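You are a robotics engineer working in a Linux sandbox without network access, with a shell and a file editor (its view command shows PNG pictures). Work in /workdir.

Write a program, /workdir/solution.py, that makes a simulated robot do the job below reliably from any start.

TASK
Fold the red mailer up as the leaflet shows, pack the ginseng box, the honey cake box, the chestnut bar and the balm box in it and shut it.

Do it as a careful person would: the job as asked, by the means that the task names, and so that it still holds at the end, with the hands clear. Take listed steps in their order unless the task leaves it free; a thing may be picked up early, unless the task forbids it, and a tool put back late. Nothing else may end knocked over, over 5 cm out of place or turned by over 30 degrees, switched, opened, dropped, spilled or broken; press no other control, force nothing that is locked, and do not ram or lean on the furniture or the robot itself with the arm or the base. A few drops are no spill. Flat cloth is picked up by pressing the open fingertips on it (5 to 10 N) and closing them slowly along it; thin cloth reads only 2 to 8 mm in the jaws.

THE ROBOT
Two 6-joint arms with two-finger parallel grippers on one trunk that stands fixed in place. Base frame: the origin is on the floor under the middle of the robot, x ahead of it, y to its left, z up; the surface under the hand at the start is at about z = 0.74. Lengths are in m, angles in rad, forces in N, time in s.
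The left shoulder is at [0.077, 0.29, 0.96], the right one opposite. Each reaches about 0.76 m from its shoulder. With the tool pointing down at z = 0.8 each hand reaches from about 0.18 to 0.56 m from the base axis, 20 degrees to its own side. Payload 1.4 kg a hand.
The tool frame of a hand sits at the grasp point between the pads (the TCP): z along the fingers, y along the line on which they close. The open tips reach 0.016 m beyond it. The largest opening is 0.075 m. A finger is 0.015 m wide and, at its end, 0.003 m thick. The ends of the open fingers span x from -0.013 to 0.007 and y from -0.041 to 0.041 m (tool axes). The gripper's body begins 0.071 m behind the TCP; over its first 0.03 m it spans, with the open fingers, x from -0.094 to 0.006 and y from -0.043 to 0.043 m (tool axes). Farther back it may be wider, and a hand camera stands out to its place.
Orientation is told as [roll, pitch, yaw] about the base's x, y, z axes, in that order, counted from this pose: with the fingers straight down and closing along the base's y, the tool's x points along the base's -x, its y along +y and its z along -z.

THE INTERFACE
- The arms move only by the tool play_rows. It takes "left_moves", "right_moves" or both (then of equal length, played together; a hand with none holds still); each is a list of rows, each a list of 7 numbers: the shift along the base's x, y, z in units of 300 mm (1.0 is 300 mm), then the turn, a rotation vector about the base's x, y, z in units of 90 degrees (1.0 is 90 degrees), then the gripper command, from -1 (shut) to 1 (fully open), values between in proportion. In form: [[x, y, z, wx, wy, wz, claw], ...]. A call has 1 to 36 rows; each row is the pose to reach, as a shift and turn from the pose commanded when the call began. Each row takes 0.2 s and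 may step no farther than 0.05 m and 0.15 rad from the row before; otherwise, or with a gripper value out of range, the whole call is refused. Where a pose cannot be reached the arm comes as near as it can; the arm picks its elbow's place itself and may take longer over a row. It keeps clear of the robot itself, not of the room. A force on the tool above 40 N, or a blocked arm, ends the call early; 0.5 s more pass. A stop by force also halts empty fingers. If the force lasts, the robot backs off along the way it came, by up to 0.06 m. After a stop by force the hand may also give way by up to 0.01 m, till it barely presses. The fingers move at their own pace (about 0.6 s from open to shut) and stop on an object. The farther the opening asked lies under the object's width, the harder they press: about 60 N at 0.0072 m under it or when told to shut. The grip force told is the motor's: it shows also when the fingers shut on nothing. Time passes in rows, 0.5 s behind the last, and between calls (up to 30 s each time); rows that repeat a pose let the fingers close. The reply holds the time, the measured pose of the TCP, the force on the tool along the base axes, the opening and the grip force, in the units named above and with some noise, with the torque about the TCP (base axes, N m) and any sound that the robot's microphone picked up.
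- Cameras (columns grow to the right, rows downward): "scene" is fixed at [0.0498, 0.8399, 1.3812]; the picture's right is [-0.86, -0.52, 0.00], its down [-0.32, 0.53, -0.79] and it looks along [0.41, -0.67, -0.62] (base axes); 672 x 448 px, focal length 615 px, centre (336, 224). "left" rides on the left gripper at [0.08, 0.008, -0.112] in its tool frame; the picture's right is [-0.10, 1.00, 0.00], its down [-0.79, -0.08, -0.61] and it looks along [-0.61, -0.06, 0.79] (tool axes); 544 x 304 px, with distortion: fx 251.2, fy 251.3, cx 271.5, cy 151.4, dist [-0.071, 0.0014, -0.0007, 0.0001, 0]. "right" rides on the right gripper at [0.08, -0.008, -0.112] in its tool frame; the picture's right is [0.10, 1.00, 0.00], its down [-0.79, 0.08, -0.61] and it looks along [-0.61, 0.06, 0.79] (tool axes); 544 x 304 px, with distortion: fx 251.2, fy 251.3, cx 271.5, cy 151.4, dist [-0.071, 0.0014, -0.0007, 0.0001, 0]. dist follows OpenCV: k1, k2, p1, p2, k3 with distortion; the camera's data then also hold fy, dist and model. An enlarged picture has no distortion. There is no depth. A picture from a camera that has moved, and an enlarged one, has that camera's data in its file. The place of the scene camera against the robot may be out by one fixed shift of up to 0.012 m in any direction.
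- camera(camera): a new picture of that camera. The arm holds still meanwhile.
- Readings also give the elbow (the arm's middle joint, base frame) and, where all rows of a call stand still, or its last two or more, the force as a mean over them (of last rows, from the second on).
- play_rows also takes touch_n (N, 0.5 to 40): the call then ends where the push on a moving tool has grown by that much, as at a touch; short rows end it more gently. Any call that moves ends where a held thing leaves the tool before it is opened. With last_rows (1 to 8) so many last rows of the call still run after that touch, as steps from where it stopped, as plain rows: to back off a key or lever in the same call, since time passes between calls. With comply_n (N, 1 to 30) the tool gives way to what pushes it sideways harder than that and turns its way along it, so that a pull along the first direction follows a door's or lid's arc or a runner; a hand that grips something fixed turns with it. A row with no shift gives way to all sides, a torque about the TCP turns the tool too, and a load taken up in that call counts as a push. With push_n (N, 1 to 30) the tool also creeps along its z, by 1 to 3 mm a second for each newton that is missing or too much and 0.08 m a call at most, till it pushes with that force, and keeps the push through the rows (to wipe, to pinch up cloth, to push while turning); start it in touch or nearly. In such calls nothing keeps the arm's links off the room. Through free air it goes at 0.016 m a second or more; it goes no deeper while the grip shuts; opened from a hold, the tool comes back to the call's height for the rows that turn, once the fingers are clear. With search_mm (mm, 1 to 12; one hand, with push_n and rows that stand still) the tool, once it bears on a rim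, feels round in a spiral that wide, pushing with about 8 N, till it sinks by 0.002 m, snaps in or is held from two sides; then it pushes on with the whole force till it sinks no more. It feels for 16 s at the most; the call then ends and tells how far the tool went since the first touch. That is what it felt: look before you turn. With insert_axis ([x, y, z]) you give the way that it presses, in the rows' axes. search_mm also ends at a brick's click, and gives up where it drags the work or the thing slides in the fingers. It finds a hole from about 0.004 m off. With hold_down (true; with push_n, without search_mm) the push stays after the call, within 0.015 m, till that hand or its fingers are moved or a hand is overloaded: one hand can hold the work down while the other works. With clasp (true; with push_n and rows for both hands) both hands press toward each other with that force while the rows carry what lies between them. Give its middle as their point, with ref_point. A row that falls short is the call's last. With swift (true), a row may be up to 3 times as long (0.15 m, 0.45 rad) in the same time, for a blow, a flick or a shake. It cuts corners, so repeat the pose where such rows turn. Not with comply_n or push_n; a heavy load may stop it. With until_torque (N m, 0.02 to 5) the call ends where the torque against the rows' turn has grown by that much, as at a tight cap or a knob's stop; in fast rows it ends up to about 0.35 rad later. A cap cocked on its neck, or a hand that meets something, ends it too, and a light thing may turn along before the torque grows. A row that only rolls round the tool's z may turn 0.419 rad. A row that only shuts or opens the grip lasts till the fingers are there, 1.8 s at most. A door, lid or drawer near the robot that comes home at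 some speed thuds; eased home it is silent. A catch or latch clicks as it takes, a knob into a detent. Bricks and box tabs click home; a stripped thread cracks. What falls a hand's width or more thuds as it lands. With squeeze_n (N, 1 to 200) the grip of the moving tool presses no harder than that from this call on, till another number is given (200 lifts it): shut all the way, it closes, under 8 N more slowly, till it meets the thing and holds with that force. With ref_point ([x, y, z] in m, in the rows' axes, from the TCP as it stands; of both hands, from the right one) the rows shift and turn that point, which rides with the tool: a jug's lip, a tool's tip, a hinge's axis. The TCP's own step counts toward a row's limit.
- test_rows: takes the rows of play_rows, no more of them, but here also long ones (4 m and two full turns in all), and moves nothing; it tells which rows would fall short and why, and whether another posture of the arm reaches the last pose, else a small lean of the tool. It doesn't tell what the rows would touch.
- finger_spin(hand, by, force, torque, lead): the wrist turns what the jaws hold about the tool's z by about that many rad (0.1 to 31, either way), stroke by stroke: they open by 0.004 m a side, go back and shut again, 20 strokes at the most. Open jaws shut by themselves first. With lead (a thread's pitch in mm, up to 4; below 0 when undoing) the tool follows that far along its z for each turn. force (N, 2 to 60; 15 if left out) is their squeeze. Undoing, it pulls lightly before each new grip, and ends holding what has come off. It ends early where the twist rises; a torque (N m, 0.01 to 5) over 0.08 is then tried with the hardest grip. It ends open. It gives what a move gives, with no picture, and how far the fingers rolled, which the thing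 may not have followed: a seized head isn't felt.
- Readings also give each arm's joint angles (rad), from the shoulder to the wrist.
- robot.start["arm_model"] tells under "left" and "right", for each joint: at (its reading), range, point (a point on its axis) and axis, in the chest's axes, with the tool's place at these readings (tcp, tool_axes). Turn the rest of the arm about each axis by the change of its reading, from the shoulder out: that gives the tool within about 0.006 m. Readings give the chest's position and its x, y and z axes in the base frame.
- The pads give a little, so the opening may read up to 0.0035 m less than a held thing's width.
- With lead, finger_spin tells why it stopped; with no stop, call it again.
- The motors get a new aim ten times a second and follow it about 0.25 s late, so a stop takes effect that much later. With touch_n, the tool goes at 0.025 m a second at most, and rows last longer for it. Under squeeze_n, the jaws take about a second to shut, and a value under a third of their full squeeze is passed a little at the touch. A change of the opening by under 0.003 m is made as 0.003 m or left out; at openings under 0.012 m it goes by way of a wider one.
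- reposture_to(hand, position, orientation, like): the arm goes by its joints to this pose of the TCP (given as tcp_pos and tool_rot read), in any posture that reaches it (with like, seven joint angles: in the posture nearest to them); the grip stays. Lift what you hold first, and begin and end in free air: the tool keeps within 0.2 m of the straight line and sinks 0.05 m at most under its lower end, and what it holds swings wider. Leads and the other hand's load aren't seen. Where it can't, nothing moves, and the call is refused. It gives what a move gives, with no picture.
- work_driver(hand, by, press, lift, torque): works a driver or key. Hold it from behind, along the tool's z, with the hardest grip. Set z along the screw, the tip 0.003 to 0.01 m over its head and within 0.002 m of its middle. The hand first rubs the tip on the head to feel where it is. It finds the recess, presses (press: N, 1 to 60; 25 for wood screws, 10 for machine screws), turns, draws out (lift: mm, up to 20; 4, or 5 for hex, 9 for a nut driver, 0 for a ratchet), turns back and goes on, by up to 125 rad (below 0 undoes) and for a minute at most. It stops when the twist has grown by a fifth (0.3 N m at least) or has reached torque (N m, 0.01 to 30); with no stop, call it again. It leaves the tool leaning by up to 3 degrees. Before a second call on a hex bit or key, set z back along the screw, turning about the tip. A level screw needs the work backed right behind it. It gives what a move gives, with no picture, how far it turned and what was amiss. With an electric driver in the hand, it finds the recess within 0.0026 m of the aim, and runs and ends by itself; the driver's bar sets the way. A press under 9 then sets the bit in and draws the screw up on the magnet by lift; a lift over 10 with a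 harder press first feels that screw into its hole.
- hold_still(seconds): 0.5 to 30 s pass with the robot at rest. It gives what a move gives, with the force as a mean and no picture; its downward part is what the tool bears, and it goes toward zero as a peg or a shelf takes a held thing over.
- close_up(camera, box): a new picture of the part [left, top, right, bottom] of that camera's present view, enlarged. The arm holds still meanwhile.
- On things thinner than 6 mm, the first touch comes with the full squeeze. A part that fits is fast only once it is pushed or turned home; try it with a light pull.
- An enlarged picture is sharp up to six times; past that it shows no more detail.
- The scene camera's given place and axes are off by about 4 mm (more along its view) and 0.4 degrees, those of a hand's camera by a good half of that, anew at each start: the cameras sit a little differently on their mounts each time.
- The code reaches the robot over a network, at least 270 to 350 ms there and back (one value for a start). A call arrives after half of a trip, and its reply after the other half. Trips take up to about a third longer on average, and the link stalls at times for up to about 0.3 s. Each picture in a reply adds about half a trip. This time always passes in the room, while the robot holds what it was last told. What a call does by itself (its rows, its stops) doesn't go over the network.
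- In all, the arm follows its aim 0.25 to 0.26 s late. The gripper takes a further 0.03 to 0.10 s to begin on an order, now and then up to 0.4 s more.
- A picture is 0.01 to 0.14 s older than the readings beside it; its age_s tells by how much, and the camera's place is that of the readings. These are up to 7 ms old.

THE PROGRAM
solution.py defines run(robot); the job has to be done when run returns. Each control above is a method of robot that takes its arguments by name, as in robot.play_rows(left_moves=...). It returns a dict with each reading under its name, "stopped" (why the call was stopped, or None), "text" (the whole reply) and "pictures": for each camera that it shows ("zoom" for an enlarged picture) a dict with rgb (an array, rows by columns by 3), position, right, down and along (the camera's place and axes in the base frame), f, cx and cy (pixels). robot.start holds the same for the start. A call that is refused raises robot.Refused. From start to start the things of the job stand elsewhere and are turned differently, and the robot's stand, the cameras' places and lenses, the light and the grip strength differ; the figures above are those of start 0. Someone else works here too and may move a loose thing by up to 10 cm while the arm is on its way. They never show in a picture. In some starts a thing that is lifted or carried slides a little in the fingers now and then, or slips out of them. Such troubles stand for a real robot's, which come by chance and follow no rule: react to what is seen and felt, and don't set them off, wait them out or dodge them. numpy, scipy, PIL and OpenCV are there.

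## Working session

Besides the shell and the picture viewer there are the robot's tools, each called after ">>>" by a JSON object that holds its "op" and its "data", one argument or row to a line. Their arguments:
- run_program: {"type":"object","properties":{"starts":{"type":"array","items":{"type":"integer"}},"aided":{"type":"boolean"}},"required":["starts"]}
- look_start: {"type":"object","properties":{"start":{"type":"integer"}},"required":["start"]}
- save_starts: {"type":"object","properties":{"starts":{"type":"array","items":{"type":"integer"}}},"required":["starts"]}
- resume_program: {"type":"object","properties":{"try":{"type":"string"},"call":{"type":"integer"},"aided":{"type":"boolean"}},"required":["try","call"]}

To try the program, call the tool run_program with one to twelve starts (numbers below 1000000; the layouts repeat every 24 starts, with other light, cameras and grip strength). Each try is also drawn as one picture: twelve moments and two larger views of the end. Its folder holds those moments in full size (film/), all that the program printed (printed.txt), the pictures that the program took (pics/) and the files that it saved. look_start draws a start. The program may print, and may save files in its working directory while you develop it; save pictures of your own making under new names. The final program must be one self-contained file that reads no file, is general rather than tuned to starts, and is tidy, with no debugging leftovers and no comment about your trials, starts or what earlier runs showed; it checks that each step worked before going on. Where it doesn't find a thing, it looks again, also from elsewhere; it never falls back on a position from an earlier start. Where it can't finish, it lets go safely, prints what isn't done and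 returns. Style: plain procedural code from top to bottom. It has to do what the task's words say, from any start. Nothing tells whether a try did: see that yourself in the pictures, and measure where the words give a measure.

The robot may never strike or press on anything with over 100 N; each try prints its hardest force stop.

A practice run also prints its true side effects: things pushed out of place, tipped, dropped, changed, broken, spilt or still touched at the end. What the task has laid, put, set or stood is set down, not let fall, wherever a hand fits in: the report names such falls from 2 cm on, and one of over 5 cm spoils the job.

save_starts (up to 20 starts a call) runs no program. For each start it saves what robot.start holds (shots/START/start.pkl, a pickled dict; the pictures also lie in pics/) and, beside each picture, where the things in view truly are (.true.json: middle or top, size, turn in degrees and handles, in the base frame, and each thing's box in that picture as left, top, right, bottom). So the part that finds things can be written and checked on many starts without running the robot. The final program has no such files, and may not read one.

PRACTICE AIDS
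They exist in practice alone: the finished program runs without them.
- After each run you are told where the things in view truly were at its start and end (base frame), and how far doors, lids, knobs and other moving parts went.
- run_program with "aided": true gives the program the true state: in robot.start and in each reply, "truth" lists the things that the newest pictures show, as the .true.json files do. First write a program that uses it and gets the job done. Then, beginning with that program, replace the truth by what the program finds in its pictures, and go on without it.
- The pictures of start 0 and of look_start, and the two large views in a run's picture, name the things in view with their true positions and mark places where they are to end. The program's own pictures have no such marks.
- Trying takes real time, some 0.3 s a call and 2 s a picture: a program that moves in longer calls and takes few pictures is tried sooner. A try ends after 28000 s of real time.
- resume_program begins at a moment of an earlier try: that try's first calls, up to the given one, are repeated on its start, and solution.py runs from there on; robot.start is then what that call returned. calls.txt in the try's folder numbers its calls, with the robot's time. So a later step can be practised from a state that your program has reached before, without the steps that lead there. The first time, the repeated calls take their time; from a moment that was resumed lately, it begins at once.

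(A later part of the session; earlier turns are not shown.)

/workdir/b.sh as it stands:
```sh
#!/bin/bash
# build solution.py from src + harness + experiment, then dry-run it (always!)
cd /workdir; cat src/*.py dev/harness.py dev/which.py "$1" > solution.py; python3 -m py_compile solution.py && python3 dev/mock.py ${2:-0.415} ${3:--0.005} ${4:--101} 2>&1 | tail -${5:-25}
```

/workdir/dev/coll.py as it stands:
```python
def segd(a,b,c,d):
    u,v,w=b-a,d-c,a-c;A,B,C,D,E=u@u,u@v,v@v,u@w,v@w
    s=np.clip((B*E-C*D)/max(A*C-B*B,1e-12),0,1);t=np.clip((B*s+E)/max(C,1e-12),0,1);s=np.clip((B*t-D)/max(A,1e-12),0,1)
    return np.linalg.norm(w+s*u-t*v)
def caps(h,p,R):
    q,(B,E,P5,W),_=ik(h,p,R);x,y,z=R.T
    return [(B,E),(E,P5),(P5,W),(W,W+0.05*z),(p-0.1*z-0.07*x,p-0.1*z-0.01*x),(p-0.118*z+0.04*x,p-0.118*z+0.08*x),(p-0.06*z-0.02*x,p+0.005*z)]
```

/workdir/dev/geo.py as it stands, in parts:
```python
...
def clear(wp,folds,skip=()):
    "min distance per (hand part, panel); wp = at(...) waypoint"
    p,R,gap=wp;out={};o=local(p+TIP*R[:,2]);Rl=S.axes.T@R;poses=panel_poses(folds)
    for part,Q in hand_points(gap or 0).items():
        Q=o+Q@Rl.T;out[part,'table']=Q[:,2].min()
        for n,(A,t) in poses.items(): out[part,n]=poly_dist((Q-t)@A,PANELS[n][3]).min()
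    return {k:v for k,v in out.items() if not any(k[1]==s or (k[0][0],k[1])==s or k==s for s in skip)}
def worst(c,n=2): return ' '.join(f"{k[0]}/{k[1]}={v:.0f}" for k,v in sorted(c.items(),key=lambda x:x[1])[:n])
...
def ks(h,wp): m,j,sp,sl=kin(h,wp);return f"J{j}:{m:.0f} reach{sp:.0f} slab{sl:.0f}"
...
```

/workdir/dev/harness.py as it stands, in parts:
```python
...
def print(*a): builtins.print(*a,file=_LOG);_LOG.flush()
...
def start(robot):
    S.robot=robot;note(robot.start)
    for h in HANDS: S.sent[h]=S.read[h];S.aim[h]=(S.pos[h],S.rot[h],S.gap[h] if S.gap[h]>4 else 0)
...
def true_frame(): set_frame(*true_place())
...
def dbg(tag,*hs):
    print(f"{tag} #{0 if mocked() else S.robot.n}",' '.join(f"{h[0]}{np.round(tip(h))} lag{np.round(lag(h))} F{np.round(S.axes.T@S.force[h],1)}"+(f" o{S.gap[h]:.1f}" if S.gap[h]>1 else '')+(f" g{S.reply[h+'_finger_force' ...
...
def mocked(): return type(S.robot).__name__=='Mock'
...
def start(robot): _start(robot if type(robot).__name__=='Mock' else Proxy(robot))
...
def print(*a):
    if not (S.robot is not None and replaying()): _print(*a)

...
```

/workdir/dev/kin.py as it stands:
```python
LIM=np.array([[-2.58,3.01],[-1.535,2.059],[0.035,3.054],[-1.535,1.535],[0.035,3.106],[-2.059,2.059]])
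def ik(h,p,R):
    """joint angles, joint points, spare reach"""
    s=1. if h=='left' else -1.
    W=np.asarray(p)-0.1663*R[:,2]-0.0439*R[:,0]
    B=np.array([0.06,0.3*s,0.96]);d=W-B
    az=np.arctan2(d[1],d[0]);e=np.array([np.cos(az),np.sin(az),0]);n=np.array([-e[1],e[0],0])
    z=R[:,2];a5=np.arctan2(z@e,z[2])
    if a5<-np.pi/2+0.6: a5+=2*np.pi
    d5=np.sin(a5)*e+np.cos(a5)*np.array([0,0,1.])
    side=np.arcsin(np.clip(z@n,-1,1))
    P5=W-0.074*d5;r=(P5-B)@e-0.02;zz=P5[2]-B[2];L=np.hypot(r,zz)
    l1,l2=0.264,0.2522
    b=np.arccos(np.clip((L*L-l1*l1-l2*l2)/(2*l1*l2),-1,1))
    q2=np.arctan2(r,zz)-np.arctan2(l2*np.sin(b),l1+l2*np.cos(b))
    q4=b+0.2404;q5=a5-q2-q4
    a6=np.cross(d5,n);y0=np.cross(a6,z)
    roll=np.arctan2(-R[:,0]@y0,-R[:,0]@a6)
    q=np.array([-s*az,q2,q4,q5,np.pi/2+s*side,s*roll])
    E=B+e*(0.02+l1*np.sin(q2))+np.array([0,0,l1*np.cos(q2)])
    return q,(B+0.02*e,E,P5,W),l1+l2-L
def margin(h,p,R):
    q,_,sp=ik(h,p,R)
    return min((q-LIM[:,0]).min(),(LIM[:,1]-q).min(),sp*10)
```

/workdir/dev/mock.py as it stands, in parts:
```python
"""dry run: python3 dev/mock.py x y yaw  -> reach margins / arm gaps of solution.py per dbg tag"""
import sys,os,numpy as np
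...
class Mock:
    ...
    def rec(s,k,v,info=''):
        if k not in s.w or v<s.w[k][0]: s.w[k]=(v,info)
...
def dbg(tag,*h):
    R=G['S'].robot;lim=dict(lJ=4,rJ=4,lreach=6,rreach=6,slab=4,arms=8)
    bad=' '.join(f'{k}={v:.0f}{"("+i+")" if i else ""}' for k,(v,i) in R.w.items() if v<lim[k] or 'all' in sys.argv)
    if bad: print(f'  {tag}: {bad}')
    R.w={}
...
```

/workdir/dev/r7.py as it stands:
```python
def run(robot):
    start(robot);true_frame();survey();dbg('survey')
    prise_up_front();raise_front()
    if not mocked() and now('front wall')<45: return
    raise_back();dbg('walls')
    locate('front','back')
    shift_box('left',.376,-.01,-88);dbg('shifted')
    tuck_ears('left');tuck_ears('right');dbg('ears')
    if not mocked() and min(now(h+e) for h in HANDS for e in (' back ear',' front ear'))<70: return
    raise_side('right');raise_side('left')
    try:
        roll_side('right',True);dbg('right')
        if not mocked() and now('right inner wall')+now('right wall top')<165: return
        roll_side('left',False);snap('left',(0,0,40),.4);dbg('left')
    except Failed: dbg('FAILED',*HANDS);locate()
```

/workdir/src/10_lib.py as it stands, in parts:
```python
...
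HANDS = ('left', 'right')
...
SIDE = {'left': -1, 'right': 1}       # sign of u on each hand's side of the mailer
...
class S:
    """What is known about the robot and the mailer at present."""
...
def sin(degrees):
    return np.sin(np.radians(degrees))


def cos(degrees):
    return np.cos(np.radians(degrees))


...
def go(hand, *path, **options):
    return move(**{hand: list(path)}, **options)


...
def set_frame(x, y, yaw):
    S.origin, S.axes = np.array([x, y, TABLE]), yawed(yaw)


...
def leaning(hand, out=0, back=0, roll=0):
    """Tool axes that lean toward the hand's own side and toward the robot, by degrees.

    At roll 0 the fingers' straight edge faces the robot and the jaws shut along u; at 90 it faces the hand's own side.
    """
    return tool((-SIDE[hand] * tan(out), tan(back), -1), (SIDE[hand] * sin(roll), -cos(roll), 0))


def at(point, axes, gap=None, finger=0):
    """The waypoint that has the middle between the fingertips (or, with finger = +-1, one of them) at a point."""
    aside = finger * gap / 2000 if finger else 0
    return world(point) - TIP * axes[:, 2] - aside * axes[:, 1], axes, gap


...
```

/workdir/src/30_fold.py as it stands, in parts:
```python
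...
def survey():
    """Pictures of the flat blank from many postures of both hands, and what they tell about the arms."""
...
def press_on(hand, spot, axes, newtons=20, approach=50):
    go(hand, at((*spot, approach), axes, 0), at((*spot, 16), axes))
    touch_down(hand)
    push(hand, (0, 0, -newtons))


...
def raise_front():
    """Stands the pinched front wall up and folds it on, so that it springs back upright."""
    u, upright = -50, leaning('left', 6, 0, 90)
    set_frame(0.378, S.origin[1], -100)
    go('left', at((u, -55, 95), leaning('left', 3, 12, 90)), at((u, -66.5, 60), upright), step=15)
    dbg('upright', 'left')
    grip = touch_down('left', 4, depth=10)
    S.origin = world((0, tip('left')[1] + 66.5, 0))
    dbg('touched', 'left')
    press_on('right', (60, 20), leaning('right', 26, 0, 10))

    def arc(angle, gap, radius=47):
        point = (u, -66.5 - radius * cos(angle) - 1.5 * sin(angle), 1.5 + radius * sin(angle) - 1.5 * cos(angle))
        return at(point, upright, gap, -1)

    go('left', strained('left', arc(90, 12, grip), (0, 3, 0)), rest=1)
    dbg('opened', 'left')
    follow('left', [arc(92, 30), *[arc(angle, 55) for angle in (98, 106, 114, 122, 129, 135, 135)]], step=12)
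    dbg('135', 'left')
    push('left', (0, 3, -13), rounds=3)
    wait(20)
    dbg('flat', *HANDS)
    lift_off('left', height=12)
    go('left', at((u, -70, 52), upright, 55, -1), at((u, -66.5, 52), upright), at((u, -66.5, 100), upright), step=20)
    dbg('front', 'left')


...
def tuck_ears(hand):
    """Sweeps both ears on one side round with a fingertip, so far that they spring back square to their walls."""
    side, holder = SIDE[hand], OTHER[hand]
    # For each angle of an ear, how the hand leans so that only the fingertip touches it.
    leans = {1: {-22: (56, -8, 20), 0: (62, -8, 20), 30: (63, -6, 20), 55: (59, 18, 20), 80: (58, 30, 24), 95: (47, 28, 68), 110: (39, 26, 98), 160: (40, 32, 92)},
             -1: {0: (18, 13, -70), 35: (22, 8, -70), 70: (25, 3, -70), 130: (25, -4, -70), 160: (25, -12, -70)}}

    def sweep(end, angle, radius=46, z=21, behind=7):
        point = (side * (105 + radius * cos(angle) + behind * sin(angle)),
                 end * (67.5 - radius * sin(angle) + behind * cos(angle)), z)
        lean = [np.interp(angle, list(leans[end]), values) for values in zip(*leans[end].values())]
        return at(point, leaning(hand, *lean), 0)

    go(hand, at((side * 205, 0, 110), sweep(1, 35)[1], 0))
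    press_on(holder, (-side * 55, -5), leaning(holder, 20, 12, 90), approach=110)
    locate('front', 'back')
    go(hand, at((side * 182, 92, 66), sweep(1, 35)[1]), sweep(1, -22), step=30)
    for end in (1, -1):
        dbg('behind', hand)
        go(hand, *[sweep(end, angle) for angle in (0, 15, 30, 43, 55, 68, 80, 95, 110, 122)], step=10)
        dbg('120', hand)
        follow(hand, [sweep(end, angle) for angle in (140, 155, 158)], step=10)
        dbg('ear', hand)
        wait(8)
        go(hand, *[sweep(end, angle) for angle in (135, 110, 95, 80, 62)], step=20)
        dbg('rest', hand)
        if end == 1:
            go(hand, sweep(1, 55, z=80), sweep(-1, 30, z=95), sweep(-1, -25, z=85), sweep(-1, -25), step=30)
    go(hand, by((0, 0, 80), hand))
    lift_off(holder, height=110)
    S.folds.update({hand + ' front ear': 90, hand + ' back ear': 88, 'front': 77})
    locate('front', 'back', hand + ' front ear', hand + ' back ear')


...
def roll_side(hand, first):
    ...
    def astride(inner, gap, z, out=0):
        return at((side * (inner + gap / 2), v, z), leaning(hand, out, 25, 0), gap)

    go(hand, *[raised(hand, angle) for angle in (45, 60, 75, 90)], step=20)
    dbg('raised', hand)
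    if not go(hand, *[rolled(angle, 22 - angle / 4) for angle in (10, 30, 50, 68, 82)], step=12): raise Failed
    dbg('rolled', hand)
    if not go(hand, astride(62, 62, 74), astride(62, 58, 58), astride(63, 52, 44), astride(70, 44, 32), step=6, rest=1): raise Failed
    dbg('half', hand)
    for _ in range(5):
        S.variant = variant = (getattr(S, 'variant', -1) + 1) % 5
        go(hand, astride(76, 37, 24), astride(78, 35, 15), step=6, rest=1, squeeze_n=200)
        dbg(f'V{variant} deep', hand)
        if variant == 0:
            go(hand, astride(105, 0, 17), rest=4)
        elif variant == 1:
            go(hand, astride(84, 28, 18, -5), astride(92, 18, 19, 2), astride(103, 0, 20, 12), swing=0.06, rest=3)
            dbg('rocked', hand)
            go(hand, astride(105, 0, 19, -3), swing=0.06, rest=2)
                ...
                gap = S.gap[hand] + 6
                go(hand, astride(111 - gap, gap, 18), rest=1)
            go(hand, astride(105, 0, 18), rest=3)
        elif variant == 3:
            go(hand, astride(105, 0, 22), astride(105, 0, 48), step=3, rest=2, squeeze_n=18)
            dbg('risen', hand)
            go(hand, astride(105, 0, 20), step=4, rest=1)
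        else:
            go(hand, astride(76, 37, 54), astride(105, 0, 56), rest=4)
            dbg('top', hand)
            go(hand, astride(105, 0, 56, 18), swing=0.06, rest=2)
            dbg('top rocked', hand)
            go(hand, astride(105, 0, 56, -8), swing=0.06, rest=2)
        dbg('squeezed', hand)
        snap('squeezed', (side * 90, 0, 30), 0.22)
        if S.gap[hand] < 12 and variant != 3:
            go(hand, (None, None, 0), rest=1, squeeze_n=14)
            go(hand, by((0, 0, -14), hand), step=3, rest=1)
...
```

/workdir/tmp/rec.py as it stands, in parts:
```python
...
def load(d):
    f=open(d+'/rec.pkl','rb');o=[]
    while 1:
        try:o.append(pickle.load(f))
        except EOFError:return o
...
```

```bash
cd /workdir && cat > tmp/t3.py <<'EOF'
exec(open('/workdir/dev/geo.py').read())
set_frame(.376,-.01,-88)
for hand in HANDS[1:]:
  side=SIDE[hand]
  for name,pt,lean in (('A',(210,60,70),(60,8,20)),('B',(195,104,30),(60,8,20)),('C',(152,106,22),(60,8,20)),('C2',(152,106,22),(60,0,20)),('C3',(152,106,22),(62,12,20)),('D',(151,90,21),(62,2,20)),('D',(151,80,21),(62,-4,20)),('D',(151,75,21),(62,-8,20))):
    out=[]
    for w in (72,80,90):
        wp=at((side*pt[0],pt[1],pt[2]),leaning(hand,*lean),0)
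        c=clear(wp,{'front':80,'back':w,hand+' back ear':-11 if pt[1]>100 else 0})
        e=min(v for k,v in c.items() if k[1]==hand+' back ear');es=min(v for k,v in c.items() if k[1]==hand+' back ear' and k[0][0]!='f')
        c={k:v for k,v in c.items() if not(k[0][0]=='f' and k[1] in('table',hand+' outer',hand+' top',hand+' inner')) and k[1]!=hand+' back ear'}
        out.append(f"w{w} ear{e:.0f}/{es:.0f} {worst(c,1)}")
    print(hand[0],name,' | '.join(out),ks(hand,wp))
  for a in (-25,-35,-42):
    pt=(side * (105 + 46 * cos(a) + 7 * sin(a)), -(67.5 - 46 * sin(a) + 7 * cos(a)), 21)
    for z in (21,60):
      wp=at((*pt[:2],z),leaning(hand,18,13,-70),0)
      print(a,z,[worst(clear(wp,{'front':w,hand+' front ear':-3},skip=('table',hand+' outer')),1) for w in (72,78,85)],ks(hand,wp))
EOF
python3 tmp/t3.py
```

```text
r A w72 ear49/72 s-/right inner=73 | w80 ear47/71 f+/right wing=73 | w90 ear46/70 f+/right wing=71 J5:29 reach95 slab181
r B w72 ear26/44 body/table=36 | w80 ear28/45 body/table=36 | w90 ear31/47 body/table=36 J5:28 reach60 slab224
r C w72 ear5/5 body/table=28 | w80 ear11/11 body/table=28 | w90 ear17/17 body/table=28 J5:28 reach75 slab225
r C2 w72 ear7/7 body/table=28 | w80 ear12/12 body/table=28 | w90 ear19/19 body/table=28 J5:28 reach52 slab234
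r C3 w72 ear5/5 body/table=24 | w80 ear10/10 body/table=24 | w90 ear17/17 body/table=24 J5:26 reach83 slab221
r D w72 ear3/3 body/table=24 | w80 ear9/9 body/table=24 | w90 ear15/15 body/table=24 J5:26 reach71 slab216
r D w72 ear-1/1 body/table=23 | w80 ear0/0 body/table=23 | w90 ear6/6 body/table=23 J5:27 reach65 slab212
r D w72 ear-1/0 body/table=23 | w80 ear-1/2 body/table=23 | w90 ear1/2 body/table=23 J5:27 reach60 slab212
-25 21 ['s+/right front ear=1', 's+/right front ear=5', 's+/right front ear=9'] J3:21 reach339 slab52
-25 60 ['f+/right front ear=4', 'f+/right front ear=7', 'f+/right front ear=13'] J3:24 reach328 slab71
-35 21 ['s+/right front ear=5', 's+/right front ear=9', 's+/right front ear=13'] J3:20 reach344 slab46
-35 60 ['f+/right front ear=7', 'f+/right front ear=13', 'f+/right front ear=20'] J3:23 reach333 slab65
-42 21 ['s+/right front ear=6', 's+/right front ear=10', 's+/right front ear=15'] J3:19 reach348 slab42
-42 60 ['f+/right front ear=11', 'f+/right front ear=17', 'f+/right front ear=23'] J3:22 reach336 slab61
```

```bash
cd /workdir && cat dev/which.py; python3 - <<'EOF'
import re
s=open('src/30_fold.py').read()
s=s.replace("press_on('right', (60, 20), leaning('right', 26, 0, 10))","press_on('right', (80, 22), leaning('right', 32, 0, 10))")
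s=s.replace("{1: {-22: (56, -8, 20), 0: (62, -8, 20),","{1: {-30: (60, 2, 20), 0: (62, -8, 20),")
s=s.replace("""    go(hand, at((side * 182, 92, 66), sweep(1, 35)[1]), sweep(1, -22), step=30)
""","""    low = sweep(1, -30)[1]
    go(hand, at((side * 210, 60, 70), low), at((side * 195, 106, 30), low), at((side * 152, 107, 22), low), step=30)
""")
s=s.replace("sweep(-1, -25, z=85), sweep(-1, -25), step=30)","sweep(-1, -40, z=85), sweep(-1, -40), step=30)")
open('src/30_fold.py','w').write(s)
s=open('dev/mock.py').read()
s=s.replace("lim=dict(lJ=4,rJ=4,lreach=6,rreach=6,slab=4,arms=8)","lim=dict(lJ=8,rJ=8,lreach=15,rreach=15,slab=15,arms=25)")
open('dev/mock.py','w').write(s)
EOF
./b.sh dev/r7.py 0.409 -0.024 -96 40;./b.sh dev/r7.py 0.415 -0.005 -101 40
```

```text
LAY={0: (0.444, -0.078, 23), 1: (0.386, -0.005, -101), 2: (0.298, -0.003, -77), 3: (0.404, 0.015, -120), 4: (0.437, 0.072, -101), 5: (0.389, 0.006, -77), 6: (0.454, -0.11, -108), 7: (0.368, 0.07, -109), 8: (0.316, 0.038, -99), 9: (0.415, -0.005, -101), 10: (0.379, -0.14, -61), 11: (0.357, 0.045, -99), 12: (0.324, -0.07, -90), 13: (0.409, -0.024, -96), 14: (0.371, -0.005, -87), 15: (0.431, -0.093, -108), 16: (0.4, -0.083, -106), 17: (0.433, 0.107, -122), 18: (0.317, -0.143, -85), 19: (0.399, 0.034, -106), 20: (0.408, 0.043, -106), 21: (0.476, -0.199, -114), 22: (0.392, -0.242, -74), 23: (0.379, -0.133, -90)}
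def which():
    m=S.truth['red mailer'];return min(LAY,key=lambda s:np.hypot(LAY[s][0]-m['centre'][0],LAY[s][1]-m['centre'][1])+abs(LAY[s][2]-m['yaw'])*0.003)
(0.409, -0.024, -96.0)
  scoop: slab=0(l2)
  10: slab=13(l2)
  time 453
(0.415, -0.005, -101.0)
  scoop: slab=8(l2)
  time 454
```

```bash
cd /workdir && python3 - <<'EOF'
s=open('src/30_fold.py').read()
s=s.replace("""    for _ in range(5):
        S.variant = variant = (getattr(S, 'variant', -1) + 1) % 5""","""    for _ in range(6):
        S.variant = variant = (S.variant + 1) % 6""")
s=s.replace("""        else:
            go(hand, astride(76, 37, 54)""","""        elif variant == 5:
            go(hand, astride(78, 50, 15), astride(104, 30, 14), step=4, rest=1)
            dbg('pushed', hand)
            go(hand, astride(125, 30, 14), step=4, rest=1)
            dbg('pushed more', hand)
            go(hand, astride(105, 0, 16), rest=4)
        else:
            go(hand, astride(76, 37, 54)""")
open('src/30_fold.py','w').write(s)
s=open('dev/r7.py').read()
s=s.replace("true_frame();survey()","true_frame();S.variant=-1 if mocked() else int(robot.start['pictures']['scene']['rgb'].sum())%6;survey()")
open('dev/r7.py','w').write(s)
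EOF
./b.sh dev/r7.py 0.415 -0.005 -101 40; python3 - <<'EOF'
import pickle,glob
for d in sorted(glob.glob('/workdir/runs/0[34]*/rec.pkl')):
    try:
        r=pickle.load(open(d,'rb'))[1];print(d.split('/')[-2],(int(r['pictures']['scene']['rgb'].sum())%6+1)%6,end='; ')
    except Exception as e: pass
EOF
```

```text
(0.415, -0.005, -101.0)
  scoop: slab=8(l2)
  time 454
030_start13 0; 030_start9 2; 031_start13 0; 031_start14 0; 031_start9 2; 032_start13 0; 032_start33 2; 032_start37 5; 032_start9 2; 033_start13 0; 033_start37 5; 033_start9 2; 034_start13 0; 034_start9 2; 035_start13 0; 035_start9 2; 036_start13 0; 036_start9 2; 037_start13 0; 037_start9 2; 038_start13 0; 038_start9 2; 039_start13 0; 039_start9 2; 040_start9 0; 041_start9 2; 042_start9 2; 043_start9 2; 044_start13 0; 044_start14 3; 044_start18 3; 044_start9 2; 045_start13 0; 045_start37 5; 045_start9 2; 
```

>>> {"op": "run_program", "data": {
  "starts": [9,13,37,57,61],
  "aided": true
}}

```text
start 9: the program ran to its end; ended at 446 s after 199 calls; force stops 1, the hardest at 49 N; side effects: new year box left front ear is still touched; new year box left back ear is still touched; new year box right side is still touched; new year box right roll is still touched; new year box right inner is still touched; picture: runs/046_start9/film.png
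truly, at the start (base frame, m): red mailer middle [0.415, -0.005, 0.741], turned -101.0 degrees; ginseng box middle [0.297, 0.29, 0.749], turned 129.0 degrees; red mailer inside top [0.419, -0.006, 0.743], turned -101.0 degrees; honey cake box middle [0.5, 0.316, 0.749], turned 163.0 degrees; chestnut bar middle [0.397, -0.38, 0.748], turned -159.0 degrees; balm box middle [0.519, -0.28, 0.749], turned -86.0 degrees; red mailer left front ear middle [0.345, 0.145, 0.741], turned to -0.0 degrees (shut 90.0, open 0.0); red mailer left wall top middle [0.448, 0.166, 0.741], turned to 0.0 degrees (shut 90.0, open 0.0); red mailer left outer wall middle [0.441, 0.132, 0.741], turned to 0.0 degrees (shut 90.0, open 0.0); red mailer left inner wall middle [0.454, 0.2, 0.741], turned to 0.0 degrees (shut 90.0, open 0.0); red mailer right front ear middle [0.295, -0.12, 0.741], turned to -0.0 degrees (shut 90.0, open 0.0); red mailer right wall top middle [0.382, -0.177, 0.741], turned to 0.0 degrees (shut 90.0, open 0.0); red mailer right outer wall middle [0.389, -0.143, 0.741], turned to 0.0 degrees (shut 90.0, open 0.0); red mailer right inner wall middle [0.376, -0.211, 0.741], turned to 0.0 degrees (shut 90.0, open 0.0); red mailer front wall middle [0.319, 0.013, 0.741], turned to 0.0 degrees (shut 90.0, open 0.0); red mailer left back ear middle [0.535, 0.109, 0.741], turned to 0.0 degrees (shut 90.0, open 0.0)
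truly, at the end (base frame, m): red mailer middle [0.379, -0.008, 0.741], turned -87.0 degrees; ginseng box middle [0.301, 0.245, 0.749], turned 128.0 degrees; red mailer inside top [0.383, -0.007, 0.743], turned -87.0 degrees; honey cake box middle [0.5, 0.316, 0.749], turned 163.0 degrees; chestnut bar middle [0.397, -0.38, 0.748], turned -159.0 degrees; balm box middle [0.519, -0.28, 0.749], turned -86.0 degrees; red mailer right inner wall middle [0.383, -0.083, 0.803], turned to 28.5 degrees (shut 90.0, open 0.0); red mailer right wall top middle [0.385, -0.117, 0.806], turned to 72.7 degrees (shut 90.0, open 0.0); red mailer left front ear middle [0.337, 0.085, 0.771], turned to 110.3 degrees (shut 90.0, open 0.0); red mailer left back ear middle [0.418, 0.089, 0.776], turned to 110.0 degrees (shut 90.0, open 0.0); red mailer left outer wall middle [0.372, 0.126, 0.76], turned to 36.1 degrees (shut 90.0, open 0.0); red mailer right outer wall middle [0.385, -0.118, 0.773], turned to 85.9 degrees (shut 90.0, open 0.0); red mailer right front ear middle [0.349, -0.113, 0.771], turned to 92.1 degrees (shut 90.0, open 0.0); red mailer right back ear middle [0.427, -0.11, 0.776], turned to 89.4 degrees (shut 90.0, open 0.0); red mailer left wall top middle [0.37, 0.154, 0.781], turned to 1.2 degrees (shut 90.0, open 0.0); red mailer front wall middle [0.314, -0.011, 0.773], turned to 91.6 degrees (shut 90.0, open 0.0)
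truly, parts that move: red mailer left front ear turns from 90 (shut) to 0 (open) degrees: -0 at the start, -6 to 151.1 on the way, 110.3 at the end; red mailer left wall top turns from 90 (shut) to 0 (open) degrees: 0 at the start, 0 to 7.2 on the way, 1.2 at the end; red mailer left outer wall turns from 90 (shut) to 0 (open) degrees: 0 at the start, -0.1 to 79.4 on the way, 36.1 at the end; red mailer left inner wall turns from 90 (shut) to 0 (open) degrees: 0 at the start, 0 to 6.5 on the way, 1.3 at the end; red mailer right front ear turns from 90 (shut) to 0 (open) degrees: -0 at the start, -6 to 155 on the way, 92.1 at the end; red mailer right wall top turns from 90 (shut) to 0 (open) degrees: 0 at the start, 0 to 72.7 on the way, 72.7 at the end; red mailer right outer wall turns from 90 (shut) to 0 (open) degrees: 0 at the start, -0.2 to 90.5 on the way, 85.9 at the end; red mailer right inner wall turns from 90 (shut) to 0 (open) degrees: 0 at the start, 0 to 28.5 on the way, 28.5 at the end

start 13: the program ran to its end; ended at 370 s after 152 calls; force stops 0; side effects: none; picture: runs/046_start13/film.png
truly, at the start (base frame, m): red mailer middle [0.409, -0.024, 0.741], turned -96.0 degrees; ginseng box middle [0.357, 0.38, 0.749], turned 17.0 degrees; red mailer inside top [0.412, -0.024, 0.743], turned -96.0 degrees; honey cake box middle [0.482, 0.359, 0.749], turned -44.0 degrees; chestnut bar middle [0.397, -0.418, 0.748], turned -82.0 degrees; balm box middle [0.484, -0.366, 0.749], turned -136.0 degrees; red mailer left front ear middle [0.326, 0.12, 0.741], turned to -0.0 degrees (shut 90.0, open 0.0); red mailer left outer wall middle [0.423, 0.115, 0.741], turned to 0.0 degrees (shut 90.0, open 0.0); red mailer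 front wall middle [0.311, -0.014, 0.741], turned to 0.0 degrees (shut 90.0, open 0.0); red mailer left wall top middle [0.426, 0.15, 0.741], turned to 0.0 degrees (shut 90.0, open 0.0); red mailer right front ear middle [0.299, -0.148, 0.741], turned to -0.0 degrees (shut 90.0, open 0.0); red mailer left inner wall middle [0.43, 0.184, 0.741], turned to 0.0 degrees (shut 90.0, open 0.0); red mailer right outer wall middle [0.394, -0.163, 0.741], turned to 0.0 degrees (shut 90.0, open 0.0); red mailer right wall top middle [0.391, -0.198, 0.741], turned to 0.0 degrees (shut 90.0, open 0.0); red mailer right inner wall middle [0.387, -0.232, 0.741], turned to 0.0 degrees (shut 90.0, open 0.0); red mailer left back ear middle [0.518, 0.1, 0.741], turned to 0.0 degrees (shut 90.0, open 0.0)
truly, at the end (base frame, m): red mailer middle [0.385, -0.015, 0.742], turned -94.0 degrees; ginseng box middle [0.357, 0.38, 0.749], turned 17.0 degrees; red mailer inside top [0.389, -0.015, 0.743], turned -94.0 degrees; honey cake box middle [0.482, 0.359, 0.749], turned -44.0 degrees; chestnut bar middle [0.397, -0.418, 0.748], turned -82.0 degrees; balm box middle [0.484, -0.366, 0.749], turned -136.0 degrees; red mailer right front ear middle [0.286, -0.142, 0.761], turned to -1.5 degrees (shut 90.0, open 0.0); red mailer right outer wall middle [0.375, -0.154, 0.742], turned to 0.0 degrees (shut 90.0, open 0.0); red mailer right wall top middle [0.373, -0.189, 0.742], turned to -0.0 degrees (shut 90.0, open 0.0); red mailer right inner wall middle [0.37, -0.223, 0.742], turned to -0.0 degrees (shut 90.0, open 0.0); red mailer front wall middle [0.295, -0.008, 0.763], turned to 40.9 degrees (shut 90.0, open 0.0); red mailer left outer wall middle [0.395, 0.125, 0.742], turned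 to 0.0 degrees (shut 90.0, open 0.0); red mailer left front ear middle [0.305, 0.126, 0.761], turned to -1.4 degrees (shut 90.0, open 0.0); red mailer left wall top middle [0.398, 0.16, 0.742], turned to 0.8 degrees (shut 90.0, open 0.0); red mailer right back ear middle [0.472, -0.156, 0.746], turned to 0.1 degrees (shut 90.0, open 0.0); red mailer back wall middle [0.483, -0.022, 0.747], turned to 9.4 degrees (shut 90.0, open 0.0)
truly, parts that move: red mailer left front ear turns from 90 (shut) to 0 (open) degrees: -0 at the start, -1.7 to 0.1 on the way, -1.4 at the end; red mailer left outer wall turns from 90 (shut) to 0 (open) degrees: 0 at the start, -0.1 to 2 on the way, 0 at the end; red mailer front wall turns from 90 (shut) to 0 (open) degrees: 0 at the start, 0 to 92.1 on the way, 40.9 at the end; red mailer left wall top turns from 90 (shut) to 0 (open) degrees: 0 at the start, 0 to 1.3 on the way, 0.8 at the end; red mailer right front ear turns from 90 (shut) to 0 (open) degrees: -0 at the start, -2.1 to 0.9 on the way, -1.5 at the end; red mailer left inner wall turns from 90 (shut) to 0 (open) degrees: 0 at the start, 0 to 1.1 on the way, 0.9 at the end; red mailer right outer wall turns from 90 (shut) to 0 (open) degrees: 0 at the start, 0 to 2.1 on the way, 0 at the end; red mailer right wall top turns from 90 (shut) to 0 (open) degrees: 0 at the start, 0 to 0 on the way, -0 at the end

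start 37: the program ran to its end; ended at 341 s after 149 calls; force stops 0; side effects: none; picture: runs/046_start37/film.png
truly, at the start (base frame, m): red mailer middle [0.409, -0.024, 0.741], turned -96.0 degrees; ginseng box middle [0.357, 0.38, 0.749], turned 17.0 degrees; red mailer inside top [0.412, -0.024, 0.743], turned -96.0 degrees; honey cake box middle [0.482, 0.359, 0.749], turned -44.0 degrees; chestnut bar middle [0.397, -0.418, 0.748], turned -82.0 degrees; balm box middle [0.484, -0.366, 0.749], turned -136.0 degrees; red mailer right front ear middle [0.299, -0.148, 0.741], turned to -0.0 degrees (shut 90.0, open 0.0); red mailer left front ear middle [0.326, 0.12, 0.741], turned to -0.0 degrees (shut 90.0, open 0.0); red mailer right outer wall middle [0.394, -0.163, 0.741], turned to 0.0 degrees (shut 90.0, open 0.0); red mailer right wall top middle [0.391, -0.198, 0.741], turned to 0.0 degrees (shut 90.0, open 0.0); red mailer right inner wall middle [0.387, -0.232, 0.741], turned to 0.0 degrees (shut 90.0, open 0.0); red mailer left outer wall middle [0.423, 0.115, 0.741], turned to 0.0 degrees (shut 90.0, open 0.0); red mailer left wall top middle [0.426, 0.15, 0.741], turned to 0.0 degrees (shut 90.0, open 0.0); red mailer left inner wall middle [0.43, 0.184, 0.741], turned to 0.0 degrees (shut 90.0, open 0.0); red mailer front wall middle [0.311, -0.014, 0.741], turned to 0.0 degrees (shut 90.0, open 0.0); red mailer right back ear middle [0.491, -0.168, 0.741], turned to 0.0 degrees (shut 90.0, open 0.0)
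truly, at the end (base frame, m): red mailer middle [0.381, -0.006, 0.749], turned -63.0 degrees; ginseng box middle [0.357, 0.38, 0.749], turned 17.0 degrees; red mailer inside top [0.384, -0.004, 0.75], turned -63.0 degrees; honey cake box middle [0.482, 0.359, 0.749], turned -44.0 degrees; chestnut bar middle [0.397, -0.418, 0.748], turned -82.0 degrees; balm box middle [0.484, -0.366, 0.749], turned -136.0 degrees; red mailer right front ear middle [0.363, -0.165, 0.777], turned to -1.5 degrees (shut 90.0, open 0.0); red mailer right outer wall middle [0.444, -0.131, 0.749], turned to 0.0 degrees (shut 90.0, open 0.0); red mailer right wall top middle [0.459, -0.162, 0.749], turned to 0.1 degrees (shut 90.0, open 0.0); red mailer front wall middle [0.302, -0.045, 0.778], turned to 40.4 degrees (shut 90.0, open 0.0); red mailer right inner wall middle [0.475, -0.192, 0.749], turned to -0.0 degrees (shut 90.0, open 0.0); red mailer left front ear middle [0.242, 0.075, 0.777], turned to -1.1 degrees (shut 90.0, open 0.0); red mailer left outer wall middle [0.318, 0.119, 0.749], turned to 0.5 degrees (shut 90.0, open 0.0); red mailer left wall top middle [0.302, 0.151, 0.749], turned to 0.6 degrees (shut 90.0, open 0.0); red mailer right back ear middle [0.527, -0.083, 0.742], turned to 0.2 degrees (shut 90.0, open 0.0); red mailer back wall middle [0.468, 0.038, 0.742], turned to 6.2 degrees (shut 90.0, open 0.0)
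truly, parts that move: red mailer right front ear turns from 90 (shut) to 0 (open) degrees: -0 at the start, -2.3 to 0.6 on the way, -1.5 at the end; red mailer left front ear turns from 90 (shut) to 0 (open) degrees: -0 at the start, -1.6 to -0 on the way, -1.1 at the end; red mailer right outer wall turns from 90 (shut) to 0 (open) degrees: 0 at the start, 0 to 2.2 on the way, 0 at the end; red mailer right wall top turns from 90 (shut) to 0 (open) degrees: 0 at the start, 0 to 0.2 on the way, 0.1 at the end; red mailer right inner wall turns from 90 (shut) to 0 (open) degrees: 0 at the start, 0 to 0 on the way, -0 at the end; red mailer left outer wall turns from 90 (shut) to 0 (open) degrees: 0 at the start, -0.3 to 2 on the way, 0.5 at the end; red mailer left wall top turns from 90 (shut) to 0 (open) degrees: 0 at the start, 0 to 1.3 on the way, 0.6 at the end; red mailer left inner wall turns from 90 (shut) to 0 (open) degrees: 0 at the start, 0 to 0.8 on the way, 0.7 at the end

start 57: the program ran to its end; ended at 147 s after 65 calls; force stops 0; side effects: new year box is still touched; picture: runs/046_start57/film.png
truly, at the start (base frame, m): red mailer middle [0.415, -0.005, 0.741], turned -101.0 degrees; ginseng box middle [0.297, 0.29, 0.749], turned 129.0 degrees; red mailer inside top [0.419, -0.006, 0.743], turned -101.0 degrees; honey cake box middle [0.5, 0.316, 0.749], turned 163.0 degrees; chestnut bar middle [0.397, -0.38, 0.748], turned -159.0 degrees; balm box middle [0.519, -0.28, 0.749], turned -86.0 degrees; red mailer right wall top middle [0.382, -0.177, 0.741], turned to 0.0 degrees (shut 90.0, open 0.0); red mailer right outer wall middle [0.389, -0.143, 0.741], turned to 0.0 degrees (shut 90.0, open 0.0); red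 mailer left front ear middle [0.345, 0.145, 0.741], turned to -0.0 degrees (shut 90.0, open 0.0); red mailer right inner wall middle [0.376, -0.211, 0.741], turned to 0.0 degrees (shut 90.0, open 0.0); red mailer right front ear middle [0.295, -0.12, 0.741], turned to -0.0 degrees (shut 90.0, open 0.0); red mailer front wall middle [0.319, 0.013, 0.741], turned to 0.0 degrees (shut 90.0, open 0.0); red mailer left outer wall middle [0.441, 0.132, 0.741], turned to 0.0 degrees (shut 90.0, open 0.0); red mailer right back ear middle [0.485, -0.156, 0.741], turned to 0.0 degrees (shut 90.0, open 0.0); red mailer left wall top middle [0.448, 0.166, 0.741], turned to 0.0 degrees (shut 90.0, open 0.0); red mailer left inner wall middle [0.454, 0.2, 0.741], turned to 0.0 degrees (shut 90.0, open 0.0)
truly, at the end (base frame, m): red mailer middle [0.402, 0.002, 0.741], turned -102.0 degrees; ginseng box middle [0.297, 0.29, 0.749], turned 129.0 degrees; red mailer inside top [0.406, 0.001, 0.743], turned -102.0 degrees; honey cake box middle [0.5, 0.316, 0.749], turned 163.0 degrees; chestnut bar middle [0.397, -0.38, 0.748], turned -159.0 degrees; balm box middle [0.519, -0.28, 0.749], turned -86.0 degrees; red mailer right outer wall middle [0.373, -0.135, 0.742], turned to 0.4 degrees (shut 90.0, open 0.0); red mailer right wall top middle [0.365, -0.169, 0.742], turned to -0.0 degrees (shut 90.0, open 0.0); red mailer right front ear middle [0.279, -0.11, 0.742], turned to -0.0 degrees (shut 90.0, open 0.0); red mailer right back ear middle [0.468, -0.151, 0.742], turned to 0.1 degrees (shut 90.0, open 0.0); red mailer right inner wall middle [0.358, -0.203, 0.742], turned to -0.0 degrees (shut 90.0, open 0.0); red mailer front wall middle [0.307, 0.022, 0.742], turned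 to 1.0 degrees (shut 90.0, open 0.0); red mailer back wall middle [0.498, -0.019, 0.742], turned to 0.7 degrees (shut 90.0, open 0.0); red mailer left front ear middle [0.336, 0.154, 0.742], turned to -0.0 degrees (shut 90.0, open 0.0); red mailer left outer wall middle [0.432, 0.138, 0.742], turned to 0.1 degrees (shut 90.0, open 0.0); red mailer right lid wing middle [0.569, -0.158, 0.743], turned to 0.2 degrees (shut 90.0, open 0.0)
truly, parts that move: red mailer right wall top turns from 90 (shut) to 0 (open) degrees: 0 at the start, 0 to 0 on the way, -0 at the end; red mailer right outer wall turns from 90 (shut) to 0 (open) degrees: 0 at the start, 0 to 0.5 on the way, 0.4 at the end; red mailer left front ear turns from 90 (shut) to 0 (open) degrees: -0 at the start, -0.1 to -0 on the way, -0 at the end; red mailer right inner wall turns from 90 (shut) to 0 (open) degrees: 0 at the start, 0 to 0 on the way, -0 at the end; red mailer right front ear turns from 90 (shut) to 0 (open) degrees: -0 at the start, -0 to -0 on the way, -0 at the end; red mailer front wall turns from 90 (shut) to 0 (open) degrees: 0 at the start, -0.1 to 6 on the way, 1 at the end; red mailer left outer wall turns from 90 (shut) to 0 (open) degrees: 0 at the start, 0 to 0.3 on the way, 0.1 at the end; red mailer right back ear turns from 90 (shut) to 0 (open) degrees: 0 at the start, 0 to 0.1 on the way, 0.1 at the end

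start 61: the program ran to its end; ended at 353 s after 151 calls; force stops 0; side effects: none; picture: runs/046_start61/film.png
truly, at the start (base frame, m): red mailer middle [0.409, -0.024, 0.741], turned -96.0 degrees; ginseng box middle [0.357, 0.38, 0.749], turned 17.0 degrees; red mailer inside top [0.412, -0.024, 0.743], turned -96.0 degrees; honey cake box middle [0.482, 0.359, 0.749], turned -44.0 degrees; chestnut bar middle [0.397, -0.418, 0.748], turned -82.0 degrees; balm box middle [0.484, -0.366, 0.749], turned -136.0 degrees; red mailer right front ear middle [0.299, -0.148, 0.741], turned to -0.0 degrees (shut 90.0, open 0.0); red mailer left front ear middle [0.326, 0.12, 0.741], turned to -0.0 degrees (shut 90.0, open 0.0); red mailer right outer wall middle [0.394, -0.163, 0.741], turned to 0.0 degrees (shut 90.0, open 0.0); red mailer right wall top middle [0.391, -0.198, 0.741], turned to 0.0 degrees (shut 90.0, open 0.0); red mailer front wall middle [0.311, -0.014, 0.741], turned to 0.0 degrees (shut 90.0, open 0.0); red mailer right inner wall middle [0.387, -0.232, 0.741], turned to 0.0 degrees (shut 90.0, open 0.0); red mailer left outer wall middle [0.423, 0.115, 0.741], turned to 0.0 degrees (shut 90.0, open 0.0); red mailer left wall top middle [0.426, 0.15, 0.741], turned to 0.0 degrees (shut 90.0, open 0.0); red mailer right back ear middle [0.491, -0.168, 0.741], turned to 0.0 degrees (shut 90.0, open 0.0); red mailer left inner wall middle [0.43, 0.184, 0.741], turned to 0.0 degrees (shut 90.0, open 0.0)
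truly, at the end (base frame, m): red mailer middle [0.371, -0.012, 0.742], turned -88.0 degrees; ginseng box middle [0.357, 0.38, 0.749], turned 17.0 degrees; red mailer inside top [0.375, -0.012, 0.743], turned -88.0 degrees; honey cake box middle [0.482, 0.359, 0.749], turned -44.0 degrees; balm box middle [0.484, -0.366, 0.749], turned -136.0 degrees; red mailer right front ear middle [0.286, -0.15, 0.76], turned to -1.5 degrees (shut 90.0, open 0.0); red mailer right outer wall middle [0.377, -0.152, 0.742], turned to 0.0 degrees (shut 90.0, open 0.0); red mailer right wall top middle [0.378, -0.187, 0.742], turned to 0.0 degrees (shut 90.0, open 0.0); red mailer right inner wall middle [0.379, -0.221, 0.742], turned to -0.0 degrees (shut 90.0, open 0.0); red mailer front wall middle [0.28, -0.016, 0.761], turned to 39.3 degrees (shut 90.0, open 0.0); red mailer left outer wall middle [0.365, 0.128, 0.742], turned to 0.4 degrees (shut 90.0, open 0.0); red mailer left front ear middle [0.275, 0.119, 0.76], turned to -1.4 degrees (shut 90.0, open 0.0); red mailer right back ear middle [0.472, -0.143, 0.75], turned to -1.2 degrees (shut 90.0, open 0.0); red mailer left wall top middle [0.364, 0.163, 0.742], turned to 0.6 degrees (shut 90.0, open 0.0); red mailer back wall middle [0.467, -0.008, 0.751], turned to 18.3 degrees (shut 90.0, open 0.0); red mailer left back ear middle [0.46, 0.127, 0.751], turned to -0.4 degrees (shut 90.0, open 0.0)
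truly, parts that move: red mailer right front ear turns from 90 (shut) to 0 (open) degrees: -0 at the start, -2 to -0 on the way, -1.5 at the end; red mailer left front ear turns from 90 (shut) to 0 (open) degrees: -0 at the start, -1.9 to -0 on the way, -1.4 at the end; red mailer right outer wall turns from 90 (shut) to 0 (open) degrees: 0 at the start, -0.1 to 2.2 on the way, 0 at the end; red mailer right wall top turns from 90 (shut) to 0 (open) degrees: 0 at the start, 0 to 0.1 on the way, 0 at the end; red mailer front wall turns from 90 (shut) to 0 (open) degrees: 0 at the start, 0 to 83.9 on the way, 39.3 at the end; red mailer right inner wall turns from 90 (shut) to 0 (open) degrees: 0 at the start, 0 to 0 on the way, -0 at the end; red mailer left outer wall turns from 90 (shut) to 0 (open) degrees: 0 at the start, 0 to 3.3 on the way, 0.4 at the end; red mailer left wall top turns from 90 (shut) to 0 (open) degrees: 0 at the start, 0 to 1.3 on the way, 0.6 at the end
```

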